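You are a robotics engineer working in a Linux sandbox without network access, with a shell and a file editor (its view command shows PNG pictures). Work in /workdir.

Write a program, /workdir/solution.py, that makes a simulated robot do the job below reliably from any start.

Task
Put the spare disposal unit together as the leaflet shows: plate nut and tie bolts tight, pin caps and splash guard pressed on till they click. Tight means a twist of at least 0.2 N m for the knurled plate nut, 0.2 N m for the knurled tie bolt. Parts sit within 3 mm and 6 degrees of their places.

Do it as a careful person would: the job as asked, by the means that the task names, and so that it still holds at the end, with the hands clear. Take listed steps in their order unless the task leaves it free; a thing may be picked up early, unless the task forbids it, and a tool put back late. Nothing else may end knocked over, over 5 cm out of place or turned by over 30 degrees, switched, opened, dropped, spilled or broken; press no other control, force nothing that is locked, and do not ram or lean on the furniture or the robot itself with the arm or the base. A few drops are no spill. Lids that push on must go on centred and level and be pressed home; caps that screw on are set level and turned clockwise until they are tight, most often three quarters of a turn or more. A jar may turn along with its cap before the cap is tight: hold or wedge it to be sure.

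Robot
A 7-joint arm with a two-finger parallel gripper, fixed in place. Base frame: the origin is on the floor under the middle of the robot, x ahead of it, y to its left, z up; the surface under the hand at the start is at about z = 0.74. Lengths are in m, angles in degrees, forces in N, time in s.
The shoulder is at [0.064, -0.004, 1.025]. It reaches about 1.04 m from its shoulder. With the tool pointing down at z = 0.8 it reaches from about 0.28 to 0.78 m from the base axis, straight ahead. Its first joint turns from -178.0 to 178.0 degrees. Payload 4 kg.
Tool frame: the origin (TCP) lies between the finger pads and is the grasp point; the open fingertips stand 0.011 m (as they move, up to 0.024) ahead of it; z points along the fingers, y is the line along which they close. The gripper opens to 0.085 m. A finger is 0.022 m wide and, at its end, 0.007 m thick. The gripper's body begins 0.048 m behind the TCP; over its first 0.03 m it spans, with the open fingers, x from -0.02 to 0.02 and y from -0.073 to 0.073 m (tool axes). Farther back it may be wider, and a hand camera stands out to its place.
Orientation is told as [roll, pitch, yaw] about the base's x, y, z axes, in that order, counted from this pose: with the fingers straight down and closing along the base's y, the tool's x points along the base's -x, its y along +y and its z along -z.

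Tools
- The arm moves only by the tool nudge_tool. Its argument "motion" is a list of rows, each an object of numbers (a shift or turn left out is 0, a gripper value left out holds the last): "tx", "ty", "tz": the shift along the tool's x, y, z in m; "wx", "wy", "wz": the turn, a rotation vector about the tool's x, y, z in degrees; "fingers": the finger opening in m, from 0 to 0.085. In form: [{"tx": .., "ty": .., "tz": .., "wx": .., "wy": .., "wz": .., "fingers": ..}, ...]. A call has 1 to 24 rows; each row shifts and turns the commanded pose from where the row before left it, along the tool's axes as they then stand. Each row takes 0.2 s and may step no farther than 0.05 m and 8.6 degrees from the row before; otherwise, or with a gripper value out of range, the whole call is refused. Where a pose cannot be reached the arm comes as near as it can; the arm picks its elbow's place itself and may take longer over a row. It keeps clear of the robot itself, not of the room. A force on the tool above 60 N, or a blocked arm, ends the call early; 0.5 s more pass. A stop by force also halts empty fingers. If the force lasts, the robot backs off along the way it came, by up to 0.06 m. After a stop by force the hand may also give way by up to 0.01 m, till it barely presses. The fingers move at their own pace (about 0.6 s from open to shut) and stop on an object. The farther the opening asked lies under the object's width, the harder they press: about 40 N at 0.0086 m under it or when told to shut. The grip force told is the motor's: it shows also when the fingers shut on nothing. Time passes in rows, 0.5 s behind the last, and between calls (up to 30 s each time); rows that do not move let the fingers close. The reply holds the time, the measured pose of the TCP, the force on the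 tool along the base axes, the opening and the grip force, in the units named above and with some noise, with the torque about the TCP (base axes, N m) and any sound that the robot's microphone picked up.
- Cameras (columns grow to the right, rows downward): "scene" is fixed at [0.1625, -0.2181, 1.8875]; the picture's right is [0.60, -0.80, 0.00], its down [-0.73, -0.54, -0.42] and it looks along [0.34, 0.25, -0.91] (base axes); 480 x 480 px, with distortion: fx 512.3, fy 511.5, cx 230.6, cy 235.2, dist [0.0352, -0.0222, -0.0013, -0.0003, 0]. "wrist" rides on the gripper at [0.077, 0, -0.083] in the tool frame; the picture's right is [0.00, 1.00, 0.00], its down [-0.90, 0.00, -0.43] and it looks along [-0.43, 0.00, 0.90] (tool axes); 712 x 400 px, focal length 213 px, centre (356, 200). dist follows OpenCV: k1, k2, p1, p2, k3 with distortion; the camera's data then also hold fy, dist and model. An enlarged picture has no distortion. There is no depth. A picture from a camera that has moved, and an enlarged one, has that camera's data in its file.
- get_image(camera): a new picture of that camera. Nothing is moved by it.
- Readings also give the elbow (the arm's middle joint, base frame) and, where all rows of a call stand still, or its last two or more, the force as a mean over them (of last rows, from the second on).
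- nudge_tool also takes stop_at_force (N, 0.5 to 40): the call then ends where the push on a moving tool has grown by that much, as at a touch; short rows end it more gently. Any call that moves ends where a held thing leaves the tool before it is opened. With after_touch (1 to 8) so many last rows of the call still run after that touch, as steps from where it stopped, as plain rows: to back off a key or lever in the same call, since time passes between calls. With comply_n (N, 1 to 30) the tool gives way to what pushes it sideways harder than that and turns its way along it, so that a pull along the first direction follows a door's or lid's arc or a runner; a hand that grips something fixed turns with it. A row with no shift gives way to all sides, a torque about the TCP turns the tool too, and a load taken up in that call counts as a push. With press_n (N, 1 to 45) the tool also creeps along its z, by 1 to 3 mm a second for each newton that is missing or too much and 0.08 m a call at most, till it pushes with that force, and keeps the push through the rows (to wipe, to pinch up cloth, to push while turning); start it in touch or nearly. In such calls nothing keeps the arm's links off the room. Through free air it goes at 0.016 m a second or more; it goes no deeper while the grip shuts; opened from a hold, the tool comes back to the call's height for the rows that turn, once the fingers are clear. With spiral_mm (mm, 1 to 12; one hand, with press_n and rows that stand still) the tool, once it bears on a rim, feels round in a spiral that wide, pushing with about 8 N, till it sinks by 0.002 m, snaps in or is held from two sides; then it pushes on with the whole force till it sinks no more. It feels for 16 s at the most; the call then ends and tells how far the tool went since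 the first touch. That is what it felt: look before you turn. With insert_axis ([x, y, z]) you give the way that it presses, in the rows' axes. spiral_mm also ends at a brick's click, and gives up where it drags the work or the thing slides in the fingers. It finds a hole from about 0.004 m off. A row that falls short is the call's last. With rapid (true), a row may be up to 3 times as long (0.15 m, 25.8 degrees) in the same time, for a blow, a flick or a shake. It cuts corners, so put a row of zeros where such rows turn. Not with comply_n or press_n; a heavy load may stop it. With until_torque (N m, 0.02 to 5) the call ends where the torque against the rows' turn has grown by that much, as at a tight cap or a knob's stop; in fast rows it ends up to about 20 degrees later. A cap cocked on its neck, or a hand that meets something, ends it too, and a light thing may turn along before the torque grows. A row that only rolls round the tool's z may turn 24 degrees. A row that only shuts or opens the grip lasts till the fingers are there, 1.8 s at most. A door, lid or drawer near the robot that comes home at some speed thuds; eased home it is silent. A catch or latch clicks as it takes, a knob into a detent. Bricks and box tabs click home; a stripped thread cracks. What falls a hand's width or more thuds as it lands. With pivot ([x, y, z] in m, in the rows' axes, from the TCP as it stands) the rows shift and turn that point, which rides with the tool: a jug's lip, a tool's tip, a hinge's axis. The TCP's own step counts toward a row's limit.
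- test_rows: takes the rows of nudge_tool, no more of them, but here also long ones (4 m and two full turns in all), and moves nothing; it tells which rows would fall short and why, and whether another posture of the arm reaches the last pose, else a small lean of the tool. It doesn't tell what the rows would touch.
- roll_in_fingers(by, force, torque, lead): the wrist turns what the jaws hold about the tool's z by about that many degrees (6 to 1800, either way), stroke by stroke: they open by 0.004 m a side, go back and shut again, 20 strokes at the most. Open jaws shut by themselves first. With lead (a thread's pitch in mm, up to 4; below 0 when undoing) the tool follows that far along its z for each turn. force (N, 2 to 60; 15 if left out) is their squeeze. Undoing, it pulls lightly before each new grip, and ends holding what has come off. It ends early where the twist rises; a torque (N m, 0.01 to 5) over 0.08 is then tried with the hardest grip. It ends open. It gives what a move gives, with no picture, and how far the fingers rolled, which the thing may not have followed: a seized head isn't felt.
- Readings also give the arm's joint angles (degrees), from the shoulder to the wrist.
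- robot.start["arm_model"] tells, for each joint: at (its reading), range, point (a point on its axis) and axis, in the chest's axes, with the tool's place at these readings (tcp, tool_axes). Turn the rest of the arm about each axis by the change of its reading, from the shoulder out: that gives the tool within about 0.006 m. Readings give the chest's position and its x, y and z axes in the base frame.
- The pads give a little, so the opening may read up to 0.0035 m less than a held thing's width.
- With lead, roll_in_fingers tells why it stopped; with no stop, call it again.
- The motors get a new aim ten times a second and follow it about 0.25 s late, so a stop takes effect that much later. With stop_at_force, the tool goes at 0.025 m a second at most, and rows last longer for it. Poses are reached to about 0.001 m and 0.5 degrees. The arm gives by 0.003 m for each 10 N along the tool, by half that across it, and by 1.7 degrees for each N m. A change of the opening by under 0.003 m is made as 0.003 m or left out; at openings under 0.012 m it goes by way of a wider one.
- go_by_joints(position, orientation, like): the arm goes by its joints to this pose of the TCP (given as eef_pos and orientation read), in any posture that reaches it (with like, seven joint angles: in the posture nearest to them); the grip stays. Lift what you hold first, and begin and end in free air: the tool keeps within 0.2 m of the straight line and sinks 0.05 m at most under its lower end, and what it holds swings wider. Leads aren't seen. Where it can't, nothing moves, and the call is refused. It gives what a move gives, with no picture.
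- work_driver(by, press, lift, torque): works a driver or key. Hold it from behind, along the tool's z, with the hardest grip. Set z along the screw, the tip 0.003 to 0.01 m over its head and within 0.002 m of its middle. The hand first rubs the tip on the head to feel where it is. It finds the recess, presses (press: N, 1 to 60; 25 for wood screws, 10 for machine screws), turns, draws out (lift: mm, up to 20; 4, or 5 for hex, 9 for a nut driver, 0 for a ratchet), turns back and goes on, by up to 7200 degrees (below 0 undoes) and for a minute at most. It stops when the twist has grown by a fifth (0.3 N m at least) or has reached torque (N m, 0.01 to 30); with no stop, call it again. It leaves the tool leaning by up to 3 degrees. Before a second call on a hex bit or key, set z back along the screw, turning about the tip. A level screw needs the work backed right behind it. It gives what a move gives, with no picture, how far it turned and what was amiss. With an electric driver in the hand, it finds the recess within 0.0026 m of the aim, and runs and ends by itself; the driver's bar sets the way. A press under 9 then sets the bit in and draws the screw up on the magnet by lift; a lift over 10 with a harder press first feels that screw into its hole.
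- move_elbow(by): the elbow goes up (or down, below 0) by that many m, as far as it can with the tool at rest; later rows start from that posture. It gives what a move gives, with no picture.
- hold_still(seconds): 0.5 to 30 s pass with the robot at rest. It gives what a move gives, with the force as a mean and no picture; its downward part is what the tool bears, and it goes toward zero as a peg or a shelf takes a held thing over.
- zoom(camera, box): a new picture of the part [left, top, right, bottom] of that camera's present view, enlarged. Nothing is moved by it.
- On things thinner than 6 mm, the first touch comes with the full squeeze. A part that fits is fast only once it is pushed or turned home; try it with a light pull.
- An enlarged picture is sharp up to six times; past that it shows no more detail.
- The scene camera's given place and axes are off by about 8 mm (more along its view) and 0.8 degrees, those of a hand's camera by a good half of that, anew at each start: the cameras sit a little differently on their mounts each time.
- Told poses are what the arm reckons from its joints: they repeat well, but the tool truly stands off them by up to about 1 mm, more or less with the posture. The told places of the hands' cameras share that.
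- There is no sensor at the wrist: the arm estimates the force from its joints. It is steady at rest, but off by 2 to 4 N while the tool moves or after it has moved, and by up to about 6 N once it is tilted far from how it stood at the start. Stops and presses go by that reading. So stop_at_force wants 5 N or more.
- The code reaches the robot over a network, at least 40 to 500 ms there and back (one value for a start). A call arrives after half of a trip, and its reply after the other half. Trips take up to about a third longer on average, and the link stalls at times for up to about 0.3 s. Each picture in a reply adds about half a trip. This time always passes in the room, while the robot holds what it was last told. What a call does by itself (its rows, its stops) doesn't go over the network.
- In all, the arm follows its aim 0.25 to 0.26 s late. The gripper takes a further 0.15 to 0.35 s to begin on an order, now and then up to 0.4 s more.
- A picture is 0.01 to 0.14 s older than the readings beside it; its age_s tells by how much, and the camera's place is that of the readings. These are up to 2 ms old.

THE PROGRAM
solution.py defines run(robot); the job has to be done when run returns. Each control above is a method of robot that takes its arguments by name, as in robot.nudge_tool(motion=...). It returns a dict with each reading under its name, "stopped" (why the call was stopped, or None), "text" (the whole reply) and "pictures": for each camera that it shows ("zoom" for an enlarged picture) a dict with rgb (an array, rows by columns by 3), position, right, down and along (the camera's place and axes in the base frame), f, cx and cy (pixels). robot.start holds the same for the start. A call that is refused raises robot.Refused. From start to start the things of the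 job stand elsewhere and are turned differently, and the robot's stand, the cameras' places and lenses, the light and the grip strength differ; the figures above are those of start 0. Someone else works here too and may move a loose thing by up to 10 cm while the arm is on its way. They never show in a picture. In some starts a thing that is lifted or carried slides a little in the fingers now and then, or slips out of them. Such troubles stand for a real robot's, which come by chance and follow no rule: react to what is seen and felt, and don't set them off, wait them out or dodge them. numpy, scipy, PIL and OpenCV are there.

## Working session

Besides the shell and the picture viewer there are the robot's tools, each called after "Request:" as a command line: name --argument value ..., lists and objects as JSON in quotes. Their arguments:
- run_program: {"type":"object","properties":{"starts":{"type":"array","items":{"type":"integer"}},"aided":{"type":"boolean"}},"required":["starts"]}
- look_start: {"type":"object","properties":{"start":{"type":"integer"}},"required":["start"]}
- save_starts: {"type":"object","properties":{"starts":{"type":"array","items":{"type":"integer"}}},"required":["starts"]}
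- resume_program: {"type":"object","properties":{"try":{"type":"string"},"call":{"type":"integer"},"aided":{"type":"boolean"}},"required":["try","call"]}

Start 0 reads:
clock: 0.0
eef_pos: [0.3854, 0.3151, 1.069]
orientation: [-0.1, 0.0, 0.0]
force: [0.0, 0.0, 0.0]
torque: [0.0, 0.0, 0.0]
grip_width: 0.0852
gripper_force: 0.0
joint angles: [44.3, 19.7, 0.6, 78.1, -0.2, 82.3, 136.3]
elbow: [0.1652, 0.095, 1.4209]
chest position: [-0.0001, 0.0001, 1.0248]
chest axes: [[1.0, 0.0004, 0.0], [-0.0004, 1.0, 0.0], [0.0, 0.0, 1.0]]
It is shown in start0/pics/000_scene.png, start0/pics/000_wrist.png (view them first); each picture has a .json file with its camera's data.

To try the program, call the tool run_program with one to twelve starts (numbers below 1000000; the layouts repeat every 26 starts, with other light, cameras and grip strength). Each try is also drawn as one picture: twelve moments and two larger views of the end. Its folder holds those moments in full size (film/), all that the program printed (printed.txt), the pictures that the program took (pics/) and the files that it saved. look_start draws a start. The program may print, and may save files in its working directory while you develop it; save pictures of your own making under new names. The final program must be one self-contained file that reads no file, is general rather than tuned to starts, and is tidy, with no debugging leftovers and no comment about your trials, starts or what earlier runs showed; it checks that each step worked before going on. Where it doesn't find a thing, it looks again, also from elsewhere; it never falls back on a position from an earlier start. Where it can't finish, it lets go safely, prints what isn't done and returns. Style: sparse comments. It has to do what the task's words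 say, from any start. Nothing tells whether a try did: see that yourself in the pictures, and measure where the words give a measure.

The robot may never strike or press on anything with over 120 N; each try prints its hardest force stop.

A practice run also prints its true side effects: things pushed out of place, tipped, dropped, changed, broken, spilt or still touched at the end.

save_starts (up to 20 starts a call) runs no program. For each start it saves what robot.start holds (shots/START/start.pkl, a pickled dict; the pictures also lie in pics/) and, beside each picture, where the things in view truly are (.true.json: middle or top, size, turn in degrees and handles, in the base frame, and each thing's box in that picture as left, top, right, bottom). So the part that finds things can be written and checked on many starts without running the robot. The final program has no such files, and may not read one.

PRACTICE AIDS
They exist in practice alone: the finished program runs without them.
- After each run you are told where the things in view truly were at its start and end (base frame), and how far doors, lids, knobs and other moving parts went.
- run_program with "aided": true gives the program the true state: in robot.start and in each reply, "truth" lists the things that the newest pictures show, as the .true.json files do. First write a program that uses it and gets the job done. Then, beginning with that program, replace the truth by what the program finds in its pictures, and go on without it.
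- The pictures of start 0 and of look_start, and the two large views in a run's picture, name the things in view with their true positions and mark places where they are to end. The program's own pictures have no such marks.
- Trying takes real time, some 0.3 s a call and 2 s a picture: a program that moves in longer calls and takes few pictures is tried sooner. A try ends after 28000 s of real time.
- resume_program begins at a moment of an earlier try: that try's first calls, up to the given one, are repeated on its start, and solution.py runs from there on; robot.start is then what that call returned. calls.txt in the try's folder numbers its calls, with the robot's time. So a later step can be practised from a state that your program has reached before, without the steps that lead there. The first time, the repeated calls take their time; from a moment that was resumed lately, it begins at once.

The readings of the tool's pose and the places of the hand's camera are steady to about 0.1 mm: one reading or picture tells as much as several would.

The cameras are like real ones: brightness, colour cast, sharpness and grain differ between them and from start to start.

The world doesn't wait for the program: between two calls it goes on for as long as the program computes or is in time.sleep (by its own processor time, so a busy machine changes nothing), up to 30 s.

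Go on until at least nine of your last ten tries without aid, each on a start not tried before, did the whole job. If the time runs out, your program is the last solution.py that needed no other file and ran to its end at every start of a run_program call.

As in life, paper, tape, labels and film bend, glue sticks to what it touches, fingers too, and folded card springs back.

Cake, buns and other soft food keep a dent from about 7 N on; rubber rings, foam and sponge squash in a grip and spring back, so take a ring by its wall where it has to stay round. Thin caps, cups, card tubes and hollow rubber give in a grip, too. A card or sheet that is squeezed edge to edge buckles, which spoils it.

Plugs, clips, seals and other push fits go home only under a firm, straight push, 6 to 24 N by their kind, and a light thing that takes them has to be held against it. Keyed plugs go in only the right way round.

```bash
cd /workdir; ls -laR . | head -50; for f in start0/pics/*.json; do echo $f; cat $f; echo; done; nproc; free -g; python3 -V
```

```text
.:
total 16
drwxr-xr-x  4 agent agent 4096 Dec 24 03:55 .
drwxr-xr-x 22 root  root  4096 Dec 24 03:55 ..
drwxr-xr-x  2 agent agent 4096 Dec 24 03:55 pics
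drwxr-xr-x  3 agent agent 4096 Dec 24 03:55 start0

./pics:
total 8
drwxr-xr-x 2 agent agent 4096 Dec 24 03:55 .
drwxr-xr-x 4 agent agent 4096 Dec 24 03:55 ..

./start0:
total 12
drwxr-xr-x 3 agent agent 4096 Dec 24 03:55 .
drwxr-xr-x 4 agent agent 4096 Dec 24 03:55 ..
drwxr-xr-x 2 agent agent 4096 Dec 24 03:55 pics

./start0/pics:
total 760
drwxr-xr-x 2 agent agent   4096 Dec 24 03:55 .
drwxr-xr-x 3 agent agent   4096 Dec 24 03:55 ..
-rw-r--r-- 1 agent agent    279 Jan  1  1970 000_scene.json
-rw-r--r-- 1 agent agent 336971 Jan  1  1970 000_scene.png
-rw-r--r-- 1 agent agent    192 Jan  1  1970 000_wrist.json
-rw-r--r-- 1 agent agent 418976 Jan  1  1970 000_wrist.png
start0/pics/000_scene.json
{"position": [0.1625, -0.2181, 1.8875], "right": [0.5989, -0.8008, 0.0], "down": [-0.7272, -0.5439, -0.4187], "along": [0.3353, 0.2508, -0.9081], "f": 512.3, "cx": 230.6, "cy": 235.2, "fy": 511.5, "dist": [0.0352, -0.0222, -0.0013, -0.0003, 0], "model": "radial", "age_s": 0.029}
start0/pics/000_wrist.json
{"position": [0.3088, 0.3148, 1.151], "right": [0.0, 1.0, -0.0016], "down": [0.9027, 0.0007, 0.4302], "along": [0.4302, -0.0014, -0.9027], "f": 213.4, "cx": 356.0, "cy": 200.0, "age_s": 0.024}
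2
               total        used        free      shared  buff/cache   available
Mem:               3           0           3           0           0           3
Swap:              0           0           0
Python 3.13.15
```

View /workdir/start0/pics/000_scene.png

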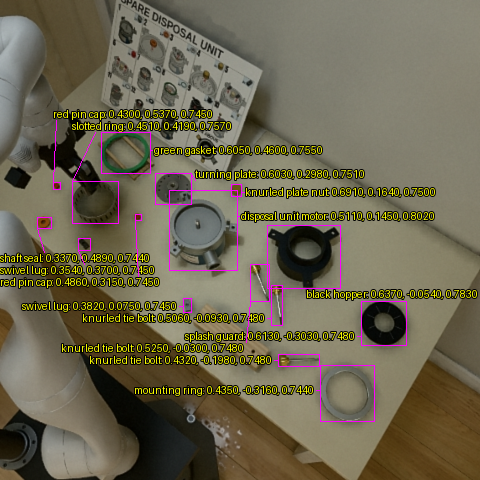

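View /workdir/start0/pics/000_wrist.png

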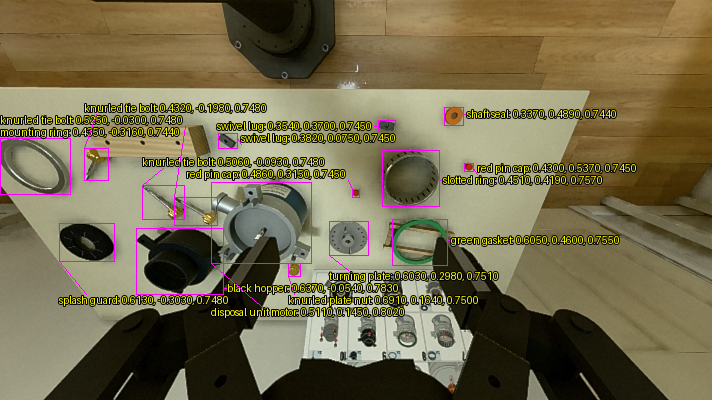

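Request:
save_starts --starts '[0,1,2,3,4,5,6,7,8,9,10,11,12,13,14,15,16,17,18,19]'

```text
shots/0: start.pkl, pics/000_scene.true.json, pics/000_wrist.true.json
shots/1: start.pkl, pics/000_scene.true.json, pics/000_wrist.true.json
shots/2: start.pkl, pics/000_scene.true.json, pics/000_wrist.true.json
shots/3: start.pkl, pics/000_scene.true.json, pics/000_wrist.true.json
shots/4: start.pkl, pics/000_scene.true.json, pics/000_wrist.true.json
shots/5: start.pkl, pics/000_scene.true.json, pics/000_wrist.true.json
shots/6: start.pkl, pics/000_scene.true.json, pics/000_wrist.true.json
shots/7: start.pkl, pics/000_scene.true.json, pics/000_wrist.true.json
shots/8: start.pkl, pics/000_scene.true.json, pics/000_wrist.true.json
shots/9: start.pkl, pics/000_scene.true.json, pics/000_wrist.true.json
shots/10: start.pkl, pics/000_scene.true.json, pics/000_wrist.true.json
shots/11: start.pkl, pics/000_scene.true.json, pics/000_wrist.true.json
shots/12: start.pkl, pics/000_scene.true.json, pics/000_wrist.true.json
shots/13: start.pkl, pics/000_scene.true.json, pics/000_wrist.true.json
shots/14: start.pkl, pics/000_scene.true.json, pics/000_wrist.true.json
shots/15: start.pkl, pics/000_scene.true.json, pics/000_wrist.true.json
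shots/16: start.pkl, pics/000_scene.true.json, pics/000_wrist.true.json
shots/17: start.pkl, pics/000_scene.true.json, pics/000_wrist.true.json
shots/18: start.pkl, pics/000_scene.true.json, pics/000_wrist.true.json
shots/19: start.pkl, pics/000_scene.true.json, pics/000_wrist.true.json
```

```bash
cd /workdir; ls -la shots/0 shots/0/pics; cat shots/0/pics/000_scene.true.json; echo; python3 -c "
import pickle
d=pickle.load(open('shots/0/start.pkl','rb'))
for k,v in d.items():
    if k=='pictures':
        for c,p in v.items(): print(c,{a:(b if a!='rgb' else b.shape) for a,b in p.items()})
    else: print(k,v)
"; pip list 2>/dev/null; which gcc g++ cc
```

```text
shots/0:
total 1528
drwxr-xr-x  3 agent agent    4096 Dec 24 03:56 .
drwxr-xr-x 22 agent agent    4096 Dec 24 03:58 ..
drwxr-xr-x  2 agent agent    4096 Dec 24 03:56 pics
-rw-r--r--  1 agent agent 1548391 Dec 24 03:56 start.pkl

shots/0/pics:
total 736
drwxr-xr-x 2 agent agent   4096 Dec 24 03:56 .
drwxr-xr-x 3 agent agent   4096 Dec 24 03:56 ..
-rw-r--r-- 1 agent agent    279 Jan  1  1970 000_scene.json
-rw-r--r-- 1 agent agent 318093 Jan  1  1970 000_scene.png
-rw-r--r-- 1 agent agent   2806 Jan  1  1970 000_scene.true.json
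-rw-r--r-- 1 agent agent    192 Jan  1  1970 000_wrist.json
-rw-r--r-- 1 agent agent 406076 Jan  1  1970 000_wrist.png
-rw-r--r-- 1 agent agent   2808 Jan  1  1970 000_wrist.true.json
{"time_s": 0.0, "things": [{"name": "shaft seal", "centre": [0.337, 0.489, 0.744], "size": [0.03, 0.03, 0.008], "yaw": 115.0, "tilt": 0, "foot_top_z": [0.74, 0.748], "box": [37, 217, 51, 228]}, {"name": "turning plate", "centre": [0.603, 0.298, 0.751], "size": [0.09, 0.09, 0.022], "yaw": -171.0, "tilt": 0, "foot_top_z": [0.74, 0.762], "box": [155, 173, 191, 204]}, {"name": "swivel lug", "centre": [0.382, 0.075, 0.745], "size": [0.013, 0.027, 0.01], "yaw": -40.0, "tilt": 0, "foot_top_z": [0.74, 0.75], "box": [183, 298, 191, 312]}, {"name": "swivel lug", "centre": [0.354, 0.37, 0.745], "size": [0.013, 0.027, 0.01], "yaw": -10.0, "tilt": 0, "foot_top_z": [0.74, 0.75], "box": [78, 238, 90, 250]}, {"name": "slotted ring", "centre": [0.451, 0.419, 0.757], "size": [0.103, 0.103, 0.035], "yaw": 179.0, "tilt": 0, "foot_top_z": [0.74, 0.775], "box": [72, 181, 118, 223]}, {"name": "green gasket", "centre": [0.605, 0.46, 0.755], "size": [0.124, 0.124, 0.006], "yaw": -100.0, "tilt": 0, "foot_top_z": [0.752, 0.758], "box": [101, 132, 150, 173]}, {"name": "black hopper", "centre": [0.637, -0.054, 0.783], "size": [0.169, 0.152, 0.086], "yaw": -172.0, "tilt": 0, "foot_top_z": [0.74, 0.826], "box": [267, 225, 340, 288]}, {"name": "mounting ring", "centre": [0.435, -0.316, 0.744], "size": [0.112, 0.112, 0.009], "yaw": -5.0, "tilt": 0, "foot_top_z": [0.74, 0.749], "box": [320, 365, 374, 421]}, {"name": "knurled plate nut", "centre": [0.691, 0.164, 0.75], "size": [0.026, 0.026, 0.02], "yaw": 135.0, "tilt": 0, "foot_top_z": [0.74, 0.76], "box": [231, 184, 241, 196]}, {"name": "splash guard", "centre": [0.613, -0.303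, 0.748], "size": [0.097, 0.097, 0.016], "yaw": 148.0, "tilt": 0, "foot_top_z": [0.74, 0.756], "box": [361, 301, 406, 345]}, {"name": "red pin cap", "centre": [0.486, 0.315, 0.745], "size": [0.014, 0.014, 0.011], "yaw": -180.0, "tilt": 0, "foot_top_z": [0.74, 0.751], "box": [135, 214, 141, 220]}, {"name": "red pin cap", "centre": [0.43, 0.537, 0.745], "size": [0.014, 0.014, 0.011], "yaw": 90.0, "tilt": 0, "foot_top_z": [0.74, 0.751], "box": [53, 182, 60, 189]}, {"name": "knurled tie bolt", "centre": [0.506, -0.093, 0.748], "size": [0.025, 0.025, 0.088], "yaw": 137.0, "tilt": 83, "foot_top_z": [0.726, 0.771], "box": [271, 285, 282, 325]}, {"name": "knurled tie bolt", "centre": [0.525, -0.03, 0.748], "size": [0.025, 0.025, 0.088], "yaw": -25.0, "tilt": 82, "foot_top_z": [0.725, 0.771], "box": [250, 264, 269, 301]}, {"name": "knurled tie bolt", "centre": [0.432, -0.198, 0.748], "size": [0.025, 0.025, 0.088], "yaw": -140.0, "tilt": 82, "foot_top_z": [0.73, 0.767], "box": [278, 354, 319, 366]}, {"name": "disposal unit motor", "centre": [0.511, 0.145, 0.802], "size": [0.174, 0.151, 0.124], "yaw": -90.0, "tilt": 0, "foot_top_z": [0.74, 0.864], "box": [169, 190, 237, 270]}]}
stopped None
text clock: 0.0
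eef_pos: [0.3854, 0.3151, 1.069]
orientation: [-0.1, 0.0, 0.0]
force: [0.0, 0.0, 0.0]
torque: [0.0, 0.0, 0.0]
grip_width: 0.0852
gripper_force: 0.0
joint angles: [44.3, 19.7, 0.6, 78.1, -0.2, 82.3, 136.3]
elbow: [0.1652, 0.095, 1.4209]
chest position: [-0.0001, 0.0001, 1.0248]
chest axes: [[1.0, 0.0004, 0.0], [-0.0004, 1.0, 0.0], [0.0, 0.0, 1.0]]
clock 0.0
eef_pos [0.3854, 0.3151, 1.069]
orientation [-0.1, 0.0, 0.0]
force [0.0, 0.0, 0.0]
torque [0.0, 0.0, 0.0]
grip_width 0.0852
gripper_force 0.0
joint angles [44.3, 19.7, 0.6, 78.1, -0.2, 82.3, 136.3]
elbow [0.1652, 0.095, 1.4209]
chest position [-0.0001, 0.0001, 1.0248]
chest axes [[1.0, 0.0004, 0.0], [-0.0004, 1.0, 0.0], [0.0, 0.0, 1.0]]
scene {'position': array([ 0.1625, -0.2181,  1.8875]), 'right': array([ 0.5989, -0.8008,  0.    ]), 'down': array([-0.7272, -0.5439, -0.4187]), 'along': array([ 0.3353,  0.2508, -0.9081]), 'f': 512.3, 'cx': 230.6, 'cy': 235.2, 'fy': 511.5, 'dist': array([ 0.0352, -0.0222, -0.0013, -0.0003,  0.    ]), 'model': 'radial', 'age_s': 0.029, 'rgb': (480, 480, 3)}
wrist {'position': array([0.3088, 0.3148, 1.151 ]), 'right': array([ 0.    ,  1.    , -0.0016]), 'down': array([9.027e-01, 7.000e-04, 4.302e-01]), 'along': array([ 0.4302, -0.0014, -0.9027]), 'f': 213.4, 'cx': 356.0, 'cy': 200.0, 'age_s': 0.024, 'rgb': (400, 712, 3)}
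arm_model {'at': [44.3, 19.7, 0.56, 78.06, -0.16, 82.32, 136.28], 'range': [[-175.0, 175.0], [-126.0, 126.0], [-175.0, 175.0], [2.0, 145.0], [-175.0, 175.0], [-117.0, 117.0], [-175.0, 175.0]], 'point': [[0.06, 0.0, -0.1284], [0.0638, -0.0038, 0.0], [0.119, 0.0411, 0.1981], [0.1653, 0.0952, 0.3961], [0.3101, 0.2426, 0.368], [0.3858, 0.3153, 0.3537], [0.3856, 0.3152, 0.1862]], 'axis': [[0.0, 0.0, 1.0], [-0.6984, 0.7157, 0.0], [-0.2412, -0.2354, -0.9415], [-0.6917, 0.7221, -0.0033], [-0.7159, -0.6851, 0.1349], [-0.6915, 0.7224, -0.0006], [0.0005, 0.0013, 1.0]], 'slides': [False, False, False, False, False, False, False], 'tcp': [0.3855, 0.3151, 0.0442], 'tool_axes': [[-1.0, -0.0004, 0.0005], [-0.0004, 1.0, -0.0013], [-0.0005, -0.0013, -1.0]]}which: no gcc in (/usr/local/sbin:/usr/local/bin:/usr/sbin:/usr/bin:/sbin:/bin)
which: no g++ in (/usr/local/sbin:/usr/local/bin:/usr/sbin:/usr/bin:/sbin:/bin)
which: no cc in (/usr/local/sbin:/usr/local/bin:/usr/sbin:/usr/bin:/sbin:/bin)
```

```bash
cd /workdir; python3 -c "
import numpy, scipy, cv2, PIL; print(numpy.__version__, scipy.__version__, cv2.__version__, PIL.__version__)
import pkgutil; print([m.name for m in pkgutil.iter_modules() if 'site' in str(m.module_finder)])"
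cat > solution.py <<'E'
import numpy as np
from PIL import Image
def run(robot):
    def z(name,cam,box):
        r=robot.zoom(camera=cam,box=box)
        p=r['pictures']['zoom']
        print(name,{k:(v if k!='rgb' else v.shape) for k,v in p.items()})
        Image.fromarray(p['rgb']).save(name+'.png')
        return r
    r=z('leaf','scene',[95,0,270,175]); print(r['text'])
    z('leaf1','scene',[100,0,180,80])
    z('leaf2','scene',[175,30,265,120])
    z('leaf3','scene',[95,50,175,130])
    z('leaf4','scene',[160,85,250,175])
    z('motor','scene',[160,185,250,275])
    z('hopper','scene',[260,215,345,300])
    z('rest','scene',[180,260,340,420])
    z('rest2','scene',[30,120,190,280])
    z('w','wrist',[200,170,330,280])
    print(robot.start.get('truth'))
E
```

```text
2.3.5 1.16.1 4.12.0 12.3.0
['OpenGL', 'PIL', 'absl', 'etils', 'fsspec', 'glfw', 'importlib_resources', 'mujoco', 'numpy', 'scipy', 'typing_extensions', 'zipp']
```

Request:
run_program --starts '[0]' --aided true

```text
start 0: the program ran to its end; ended at 4 s after 10 calls; force stops 0; side effects: none; picture: runs/002_start0/film.png
truly, at the start (base frame, m): shaft seal middle [0.337, 0.489, 0.744], turned 115.0 degrees; turning plate middle [0.603, 0.298, 0.751], turned -171.0 degrees; swivel lug middle [0.382, 0.075, 0.745], turned -40.0 degrees; swivel lug middle [0.354, 0.37, 0.745], turned -10.0 degrees; slotted ring middle [0.451, 0.419, 0.757], turned 179.0 degrees; green gasket middle [0.605, 0.46, 0.755], turned -100.0 degrees; black hopper middle [0.637, -0.054, 0.783], turned -172.0 degrees; mounting ring middle [0.435, -0.316, 0.744], turned -5.0 degrees; knurled plate nut middle [0.691, 0.164, 0.75], turned 135.0 degrees; splash guard middle [0.613, -0.303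, 0.748], turned 148.0 degrees; red pin cap middle [0.486, 0.315, 0.745], turned -180.0 degrees; red pin cap middle [0.43, 0.537, 0.745], turned 90.0 degrees; knurled tie bolt middle [0.506, -0.093, 0.748], turned 137.0 degrees; knurled tie bolt middle [0.525, -0.03, 0.748], turned -25.0 degrees; knurled tie bolt middle [0.432, -0.198, 0.748], turned -140.0 degrees; disposal unit motor middle [0.511, 0.145, 0.802], turned -90.0 degrees
truly, at the end (base frame, m): shaft seal middle [0.337, 0.489, 0.744], turned 115.0 degrees; turning plate middle [0.603, 0.298, 0.751], turned -171.0 degrees; swivel lug middle [0.382, 0.075, 0.745], turned -40.0 degrees; swivel lug middle [0.354, 0.37, 0.745], turned -10.0 degrees; slotted ring middle [0.451, 0.419, 0.757], turned 179.0 degrees; green gasket middle [0.605, 0.46, 0.755], turned -100.0 degrees; black hopper middle [0.637, -0.054, 0.783], turned -172.0 degrees; mounting ring middle [0.435, -0.316, 0.744], turned -5.0 degrees; knurled plate nut middle [0.691, 0.164, 0.75], turned 135.0 degrees; splash guard middle [0.613, -0.303, 0.748], turned 148.0 degrees; red pin cap middle [0.486, 0.315, 0.745], turned -180.0 degrees; red pin cap middle [0.43, 0.537, 0.745], turned 90.0 degrees; knurled tie bolt middle [0.506, -0.093, 0.748], turned 137.0 degrees; knurled tie bolt middle [0.525, -0.03, 0.748], turned -25.0 degrees; knurled tie bolt middle [0.432, -0.198, 0.748], turned -140.0 degrees; disposal unit motor middle [0.511, 0.145, 0.802], turned -90.0 degrees
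-03]), 'down': array([9.027e-01, 3.000e-04, 4.302e-01]), 'along': array([ 0.4303, -0.0016, -0.9027]), 'f': 775.9, 'cx': 686.9, 'cy': 109.1, 'age_s': 0.04, 'rgb': (400, 712, 3)}
[{'name': 'shaft seal', 'centre': [0.337, 0.489, 0.744], 'size': [0.03, 0.03, 0.008], 'yaw': 115.0, 'tilt': 0, 'foot_top_z': [0.74, 0.748]}, {'name': 'turning plate', 'centre': [0.603, 0.298, 0.751], 'size': [0.09, 0.09, 0.022], 'yaw': -171.0, 'tilt': 0, 'foot_top_z': [0.74, 0.762]}, {'name': 'swivel lug', 'centre': [0.382, 0.075, 0.745], 'size': [0.013, 0.027, 0.01], 'yaw': -40.0, 'tilt': 0, 'foot_top_z': [0.74, 0.75]}, {'name': 'swivel lug', 'centre': [0.354, 0.37, 0.745], 'size': [0.013, 0.027, 0.01], 'yaw': -10.0, 'tilt': 0, 'foot_top_z': [0.74, 0.75]}, {'name': 'slotted ring', 'centre': [0.451, 0.419, 0.757], 'size': [0.103, 0.103, 0.035], 'yaw': 179.0, 'tilt': 0, 'foot_top_z': [0.74, 0.775]}, {'name': 'green gasket', 'centre': [0.605, 0.46, 0.755], 'size': [0.124, 0.124, 0.006], 'yaw': -100.0, 'tilt': 0, 'foot_top_z': [0.752, 0.758]}, {'name': 'black hopper', 'centre': [0.637, -0.054, 0.783], 'size': [0.169, 0.152, 0.086], 'yaw': -172.0, 'tilt': 0, 'foot_top_z': [0.74, 0.826]}, {'name': 'mounting ring', 'centre': [0.435, -0.316, 0.744], 'size': [0.112, 0.112, 0.009], 'yaw': -5.0, 'tilt': 0, 'foot_top_z': [0.74, 0.749]}, {'name': 'knurled plate nut', 'centre': [0.691, 0.164, 0.75], 'size': [0.026, 0.026, 0.02], 'yaw': 135.0, 'tilt': 0, 'foot_top_z': [0.74, 0.76]}, {'name': 'splash guard', 'centre': [0.613, -0.303, 0.748], 'size': [0.097, 0.097, 0.016], 'yaw': 148.0, 'tilt': 0, 'foot_top_z': [0.74, 0.756]}, {'name': 'red pin cap', 'centre': [0.486, 0.315, 0.745], 'size': [0.014, 0.014, 0.011], 'yaw': -180.0, 'tilt': 0, 'foot_top_z': [0.74, 0.751]}, {'name': 'red pin cap', 'centre': [0.43, 0.537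, 0.745], 'size': [0.014, 0.014, 0.011], 'yaw': 90.0, 'tilt': 0, 'foot_top_z': [0.74, 0.751]}, {'name': 'knurled tie bolt', 'centre': [0.506, -0.093, 0.748], 'size': [0.025, 0.025, 0.088], 'yaw': 137.0, 'tilt': 83, 'foot_top_z': [0.726, 0.771]}, {'name': 'knurled tie bolt', 'centre': [0.525, -0.03, 0.748], 'size': [0.025, 0.025, 0.088], 'yaw': -25.0, 'tilt': 82, 'foot_top_z': [0.725, 0.771]}, {'name': 'knurled tie bolt', 'centre': [0.432, -0.198, 0.748], 'size': [0.025, 0.025, 0.088], 'yaw': -140.0, 'tilt': 82, 'foot_top_z': [0.73, 0.767]}, {'name': 'disposal unit motor', 'centre': [0.511, 0.145, 0.802], 'size': [0.174, 0.151, 0.124], 'yaw': -90.0, 'tilt': 0, 'foot_top_z': [0.74, 0.864]}]
```

```bash
cd /workdir; ls -R runs; cat runs/002_start0/printed.txt | cut -c1-400; cat runs/002_start0/calls.txt
```

```text
runs:
002_start0

runs/002_start0:
calls.txt
film
film.png
hopper.png
leaf.png
leaf1.png
leaf2.png
leaf3.png
leaf4.png
motor.png
pics
printed.txt
rest.png
rest2.png
solution.py
w.png

runs/002_start0/film:
00_0s.png
01_0s.png
02_0s.png
03_0s.png
04_0s.png
05_0s.png
06_4s.png
07_4s.png
08_4s.png
09_4s.png
10_4s.png
11_4s.png

runs/002_start0/pics:
000_scene.json
000_scene.png
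000_wrist.json
000_wrist.png
001_zoom.json
001_zoom.png
002_zoom.json
002_zoom.png
003_zoom.json
003_zoom.png
004_zoom.json
004_zoom.png
005_zoom.json
005_zoom.png
006_zoom.json
006_zoom.png
007_zoom.json
007_zoom.png
008_zoom.json
008_zoom.png
009_zoom.json
009_zoom.png
010_zoom.json
010_zoom.png
leaf {'position': array([ 0.1625, -0.2181,  1.8875]), 'right': array([ 0.5989, -0.8008,  0.    ]), 'down': array([-0.7272, -0.5439, -0.4187]), 'along': array([ 0.3353,  0.2508, -0.9081]), 'f': 1409.2, 'cx': 371.7, 'cy': 643.7, 'age_s': 0.049, 'rgb': (480, 480, 3)}
2.75 times; it has an f, cx and cy of its own
leaf1 {'position': array([ 0.1625, -0.2181,  1.8875]), 'right': array([ 0.5989, -0.8008,  0.    ]), 'down': array([-0.7272, -0.5439, -0.4187]), 'along': array([ 0.3353,  0.2508, -0.9081]), 'f': 3088.5, 'cx': 782.5, 'cy': 1409.5, 'age_s': 0.018, 'rgb': (480, 480, 3)}
leaf2 {'position': array([ 0.1625, -0.2181,  1.8875]), 'right': array([ 0.5989, -0.8008,  0.    ]), 'down': array([-0.7272, -0.5439, -0.4187]), 'along': array([ 0.3353,  0.2508, -0.9081]), 'f': 2738.6, 'cx': 296.3, 'cy': 1093.2, 'age_s': 0.02, 'rgb': (480, 480, 3)}
leaf3 {'position': array([ 0.1625, -0.2181,  1.8875]), 'right': array([ 0.5989, -0.8008,  0.    ]), 'down': array([-0.7272, -0.5439, -0.4187]), 'along': array([ 0.3353,  0.2508, -0.9081]), 'f': 3085.3, 'cx': 812.8, 'cy': 1111.0, 'age_s': 0.033, 'rgb': (480, 480, 3)}
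leaf4 {'position': array([ 0.1625, -0.2181,  1.8875]), 'right': array([ 0.5989, -0.8008,  0.    ]), 'down': array([-0.7272, -0.5439, -0.4187]), 'along': array([ 0.3353,  0.2508, -0.9081]), 'f': 2736.1, 'cx': 376.1, 'cy': 800.7, 'age_s': 0.049, 'rgb': (480, 480, 3)}
motor {'position': array([ 0.1625, -0.2181,  1.8875]), 'right': array([ 0.5989, -0.8008,  0.    ]), 'down': array([-0.7272, -0.5439, -0.4187]), 'along': array([ 0.3353,  0.2508, -0.9081]), 'f': 2728.5, 'cx': 376.0, 'cy': 267.7, 'age_s': 0.018, 'rgb': (480, 480, 3)}
hopper {'position': array([ 0.1625, -0.2181,  1.8875]), 'right': array([ 0.5989, -0.8008,  0.    ]), 'down': array([-0.7272, -0.5439, -0.4187]), 'along': array([ 0.3353,  0.2508, -0.9081]), 'f': 2888.9, 'cx': -165.1, 'cy': 114.1, 'age_s': 0.037, 'rgb': (480, 480, 3)}
rest {'position': array([ 0.1625, -0.2181,  1.8875]), 'right': array([ 0.5989, -0.8008,  0.    ]), 'down': array([-0.7272, -0.5439, -0.4187]), 'along': array([ 0.3353,  0.2508, -0.9081]), 'f': 1537.8, 'cx': 151.8, 'cy': -74.4, 'age_s': 0.046, 'rgb': (480, 480, 3)}
rest2 {'position': array([ 0.1625, -0.2181,  1.8875]), 'right': array([ 0.5989, -0.8008,  0.    ]), 'down': array([-0.7272, -0.5439, -0.4187]), 'along': array([ 0.3353,  0.2508, -0.9081]), 'f': 1537.8, 'cx': 600.3, 'cy': 345.3, 'age_s': 0.035, 'rgb': (480, 480, 3)}
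w {'position': array([0.3089, 0.3147, 1.151 ]), 'right': array([ 4.0e-04,  1.0e+00, -1.6e-03]), 'down': array([9.027e-01, 3.000e-04, 4.302e-01]), 'along': array([ 0.4303, -0.0016, -0.9027]), 'f': 775.9, 'cx': 686.9, 'cy': 109.1, 'age_s': 0.04, 'rgb': (400, 712, 3)}
[{'name': 'shaft seal', 'centre': [0.337, 0.489, 0.744], 'size': [0.03, 0.03, 0.008], 'yaw': 115.0, 'tilt': 0, 'foot_top_z': [0.74, 0.748]}, {'name': 'turning plate', 'centre': [0.603, 0.298, 0.751], 'size': [0.09, 0.09, 0.022], 'yaw': -171.0, 'tilt': 0, 'foot_top_z': [0.74, 0.762]}, {'name': 'swivel lug', 'centre': [0.382, 0.075, 0.745], 'size': [0.013, 0.027, 0.01], 'yaw': -40.0, 'tilt': 0, 'foo
1 0.1 s zoom
2 0.5 s zoom
3 0.9 s zoom
4 1.2 s zoom
5 1.6 s zoom
6 2.0 s zoom
7 2.4 s zoom
8 2.8 s zoom
9 3.2 s zoom
10 3.6 s zoom
```

View /workdir/runs/002_start0/leaf.png

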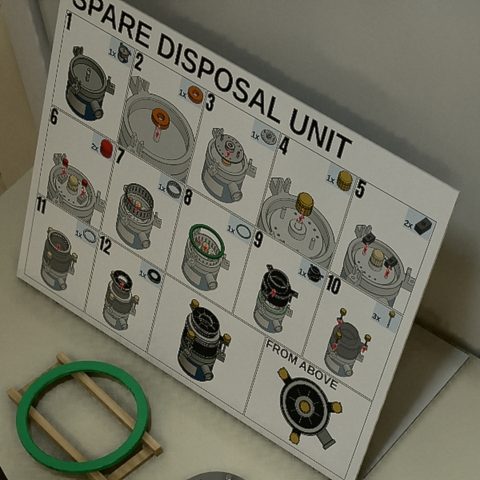

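View /workdir/runs/002_start0/film.png

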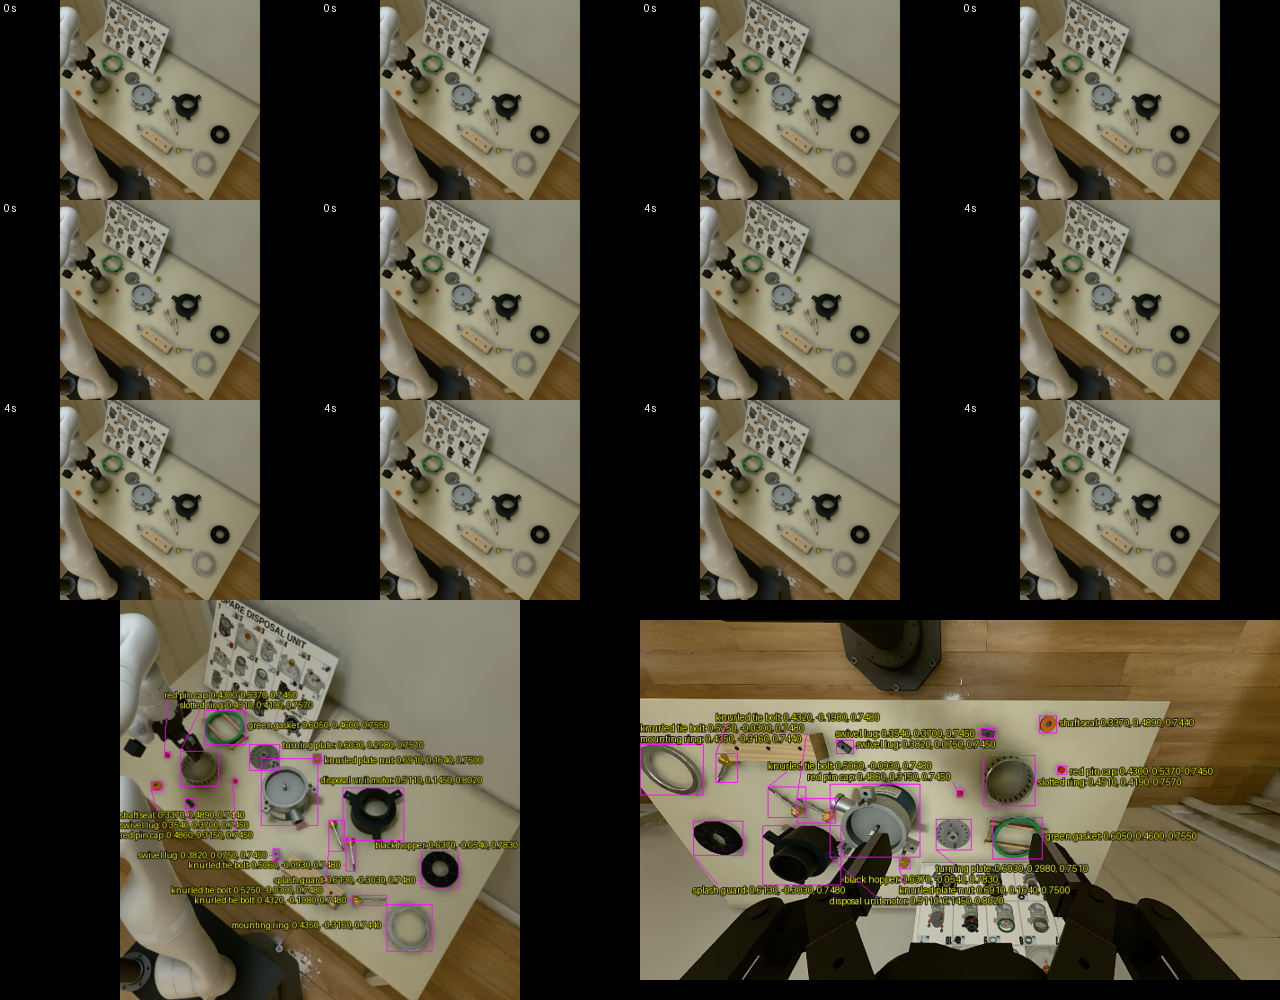

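```bash
cd /workdir; cat > mont.py <<'E'
import sys
from PIL import Image
def mont(out,cols,files,scale=1.0):
    ims=[Image.open(f).convert('RGB') for f in files]
    ims=[i.resize((int(i.width*scale),int(i.height*scale)),Image.LANCZOS) for i in ims]
    w=max(i.width for i in ims);h=max(i.height for i in ims)
    rows=(len(ims)+cols-1)//cols
    M=Image.new('RGB',(w*cols,h*rows))
    for k,i in enumerate(ims): M.paste(i,((k%cols)*w,(k//cols)*h))
    M.save(out)
if __name__=='__main__':
    mont(sys.argv[1],int(sys.argv[2]),sys.argv[4:],float(sys.argv[3]))
E
cd runs/002_start0; python3 ../../mont.py /tmp/a.png 2 1.4 leaf1.png leaf2.png leaf3.png leaf4.png;  python3 ../../mont.py /tmp/b.png 2 1.4 motor.png hopper.png rest.png rest2.png
```

```text
(no output)
```

View /tmp/a.png

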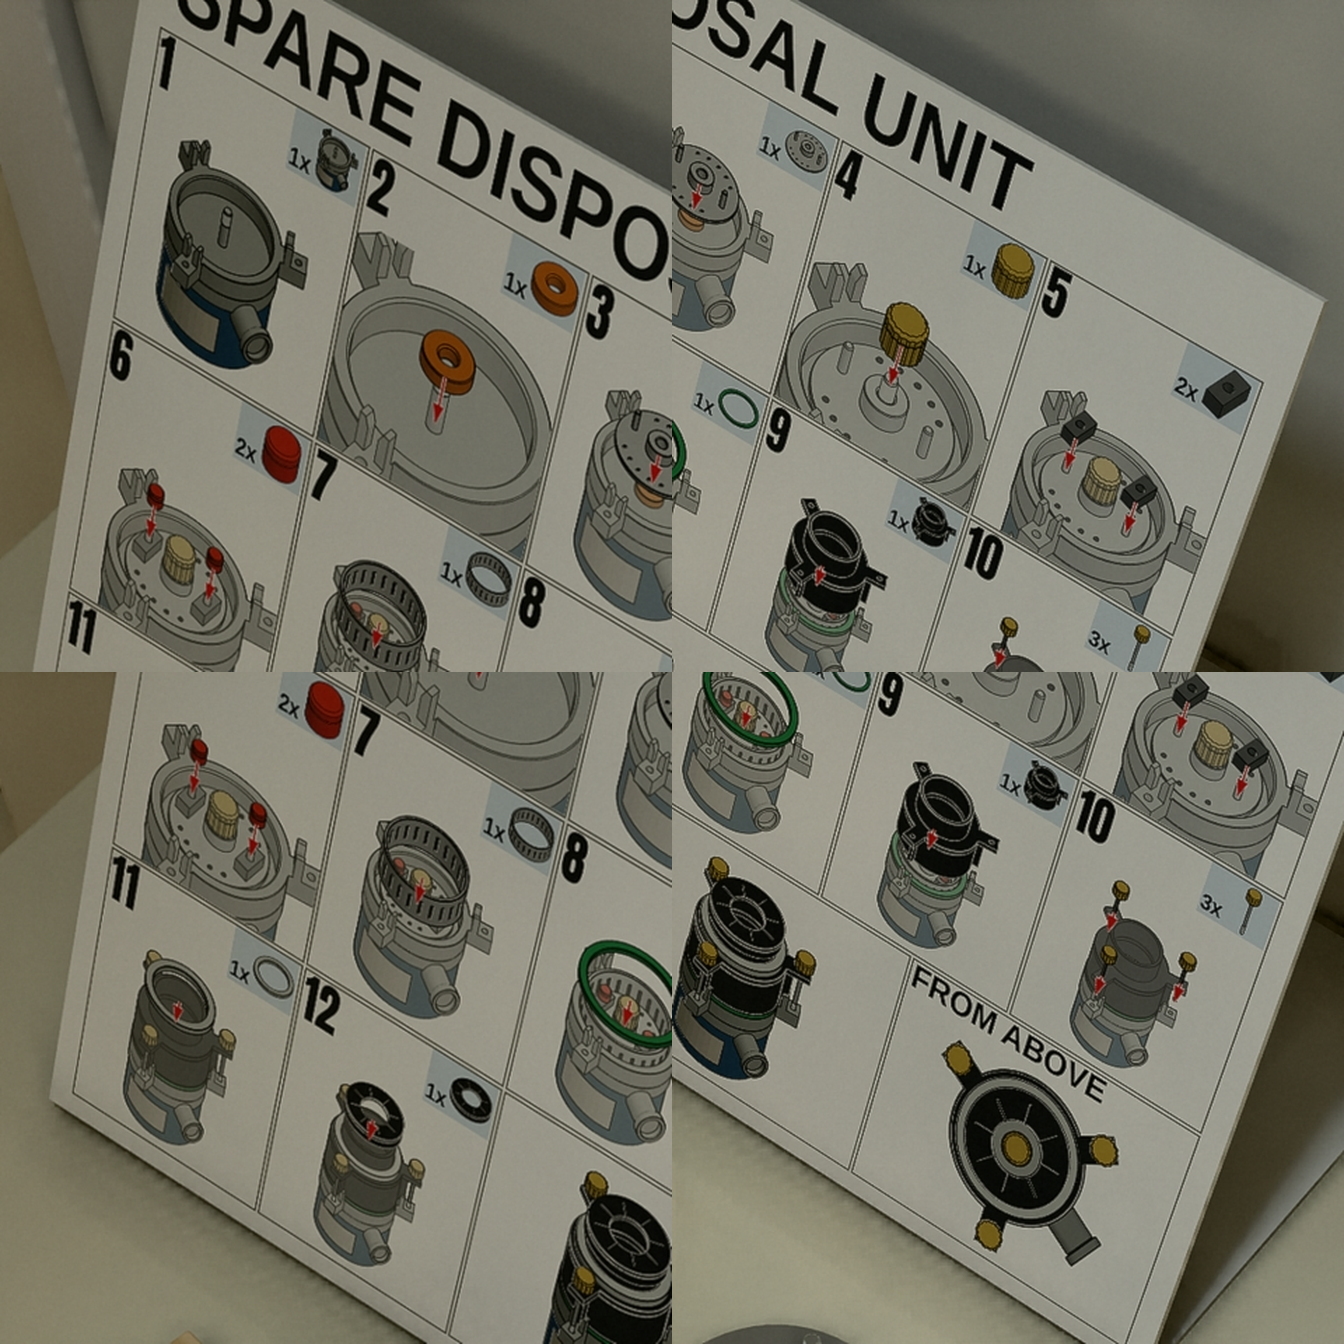

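View /tmp/b.png

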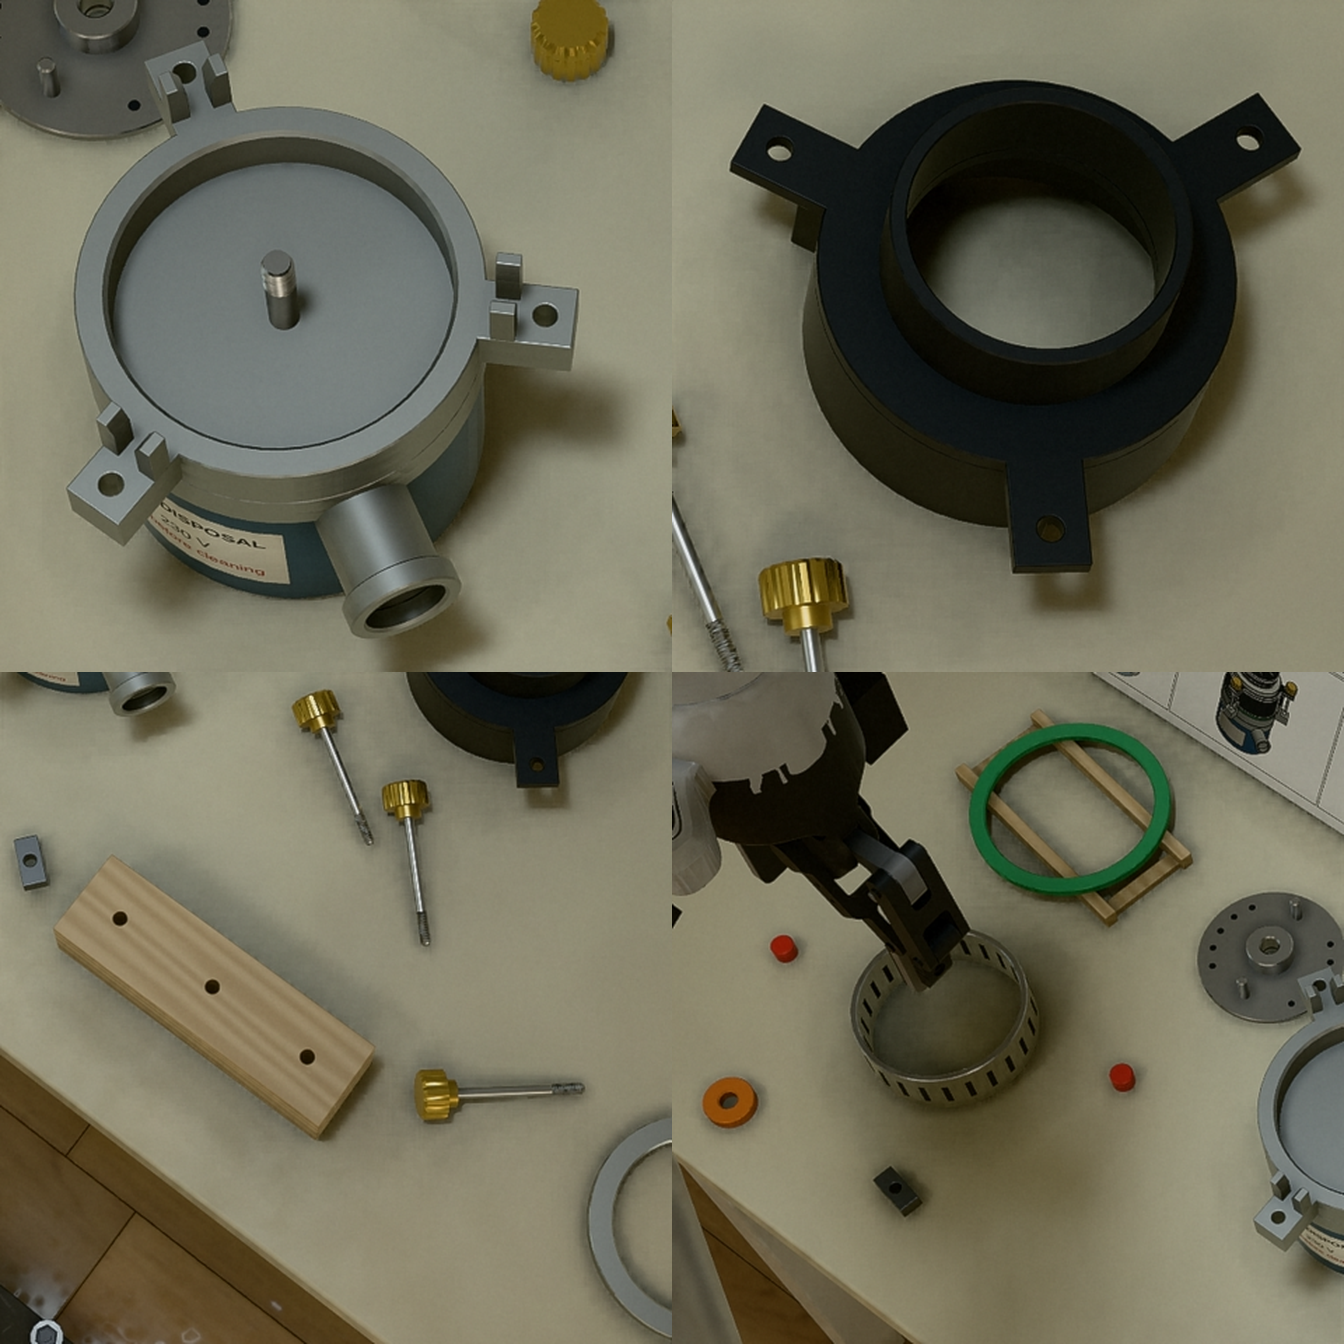

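```bash
cd /workdir; python3 mont.py /tmp/a.png 4 0.85 $(for i in 1 2 3 4 5 6 7 8 9 10 11 12; do echo shots/$i/pics/000_scene.png; done); python3 - <<'E'
import json,pickle,numpy as np
for s in range(20):
    d=pickle.load(open(f'shots/{s}/start.pkl','rb'))
    T={}
    for c in ('scene','wrist'):
        for t in json.load(open(f'shots/{s}/pics/000_{c}.true.json'))['things']:
            T[(t['name'],tuple(t['centre']))]=t
    p=d['pictures']['scene'];w=d['pictures']['wrist']
    m=[t for t in T.values() if 'motor' in t['name']][0]
    r=[np.hypot(*t['centre'][:2]) for t in T.values()]
    print(s,len(T),d['eef_pos'],d['orientation'],d['chest position'],p['position'],p['f'],p['rgb'].shape,w['f'],w['rgb'].shape,m['centre'],m['size'],m['yaw'],'%.2f %.2f'%(min(r),max(r)))
E
```

```text
0 16 [0.3854, 0.3151, 1.069] [-0.1, 0.0, 0.0] [-0.0001, 0.0001, 1.0248] [ 0.1625 -0.2181  1.8875] 512.3 (480, 480, 3) 213.4 (400, 712, 3) [0.511, 0.145, 0.802] [0.174, 0.151, 0.124] -90.0 0.39 0.76Traceback (most recent call last):
  File "<stdin>", line 9, in <module>
IndexError: list index out of range
```

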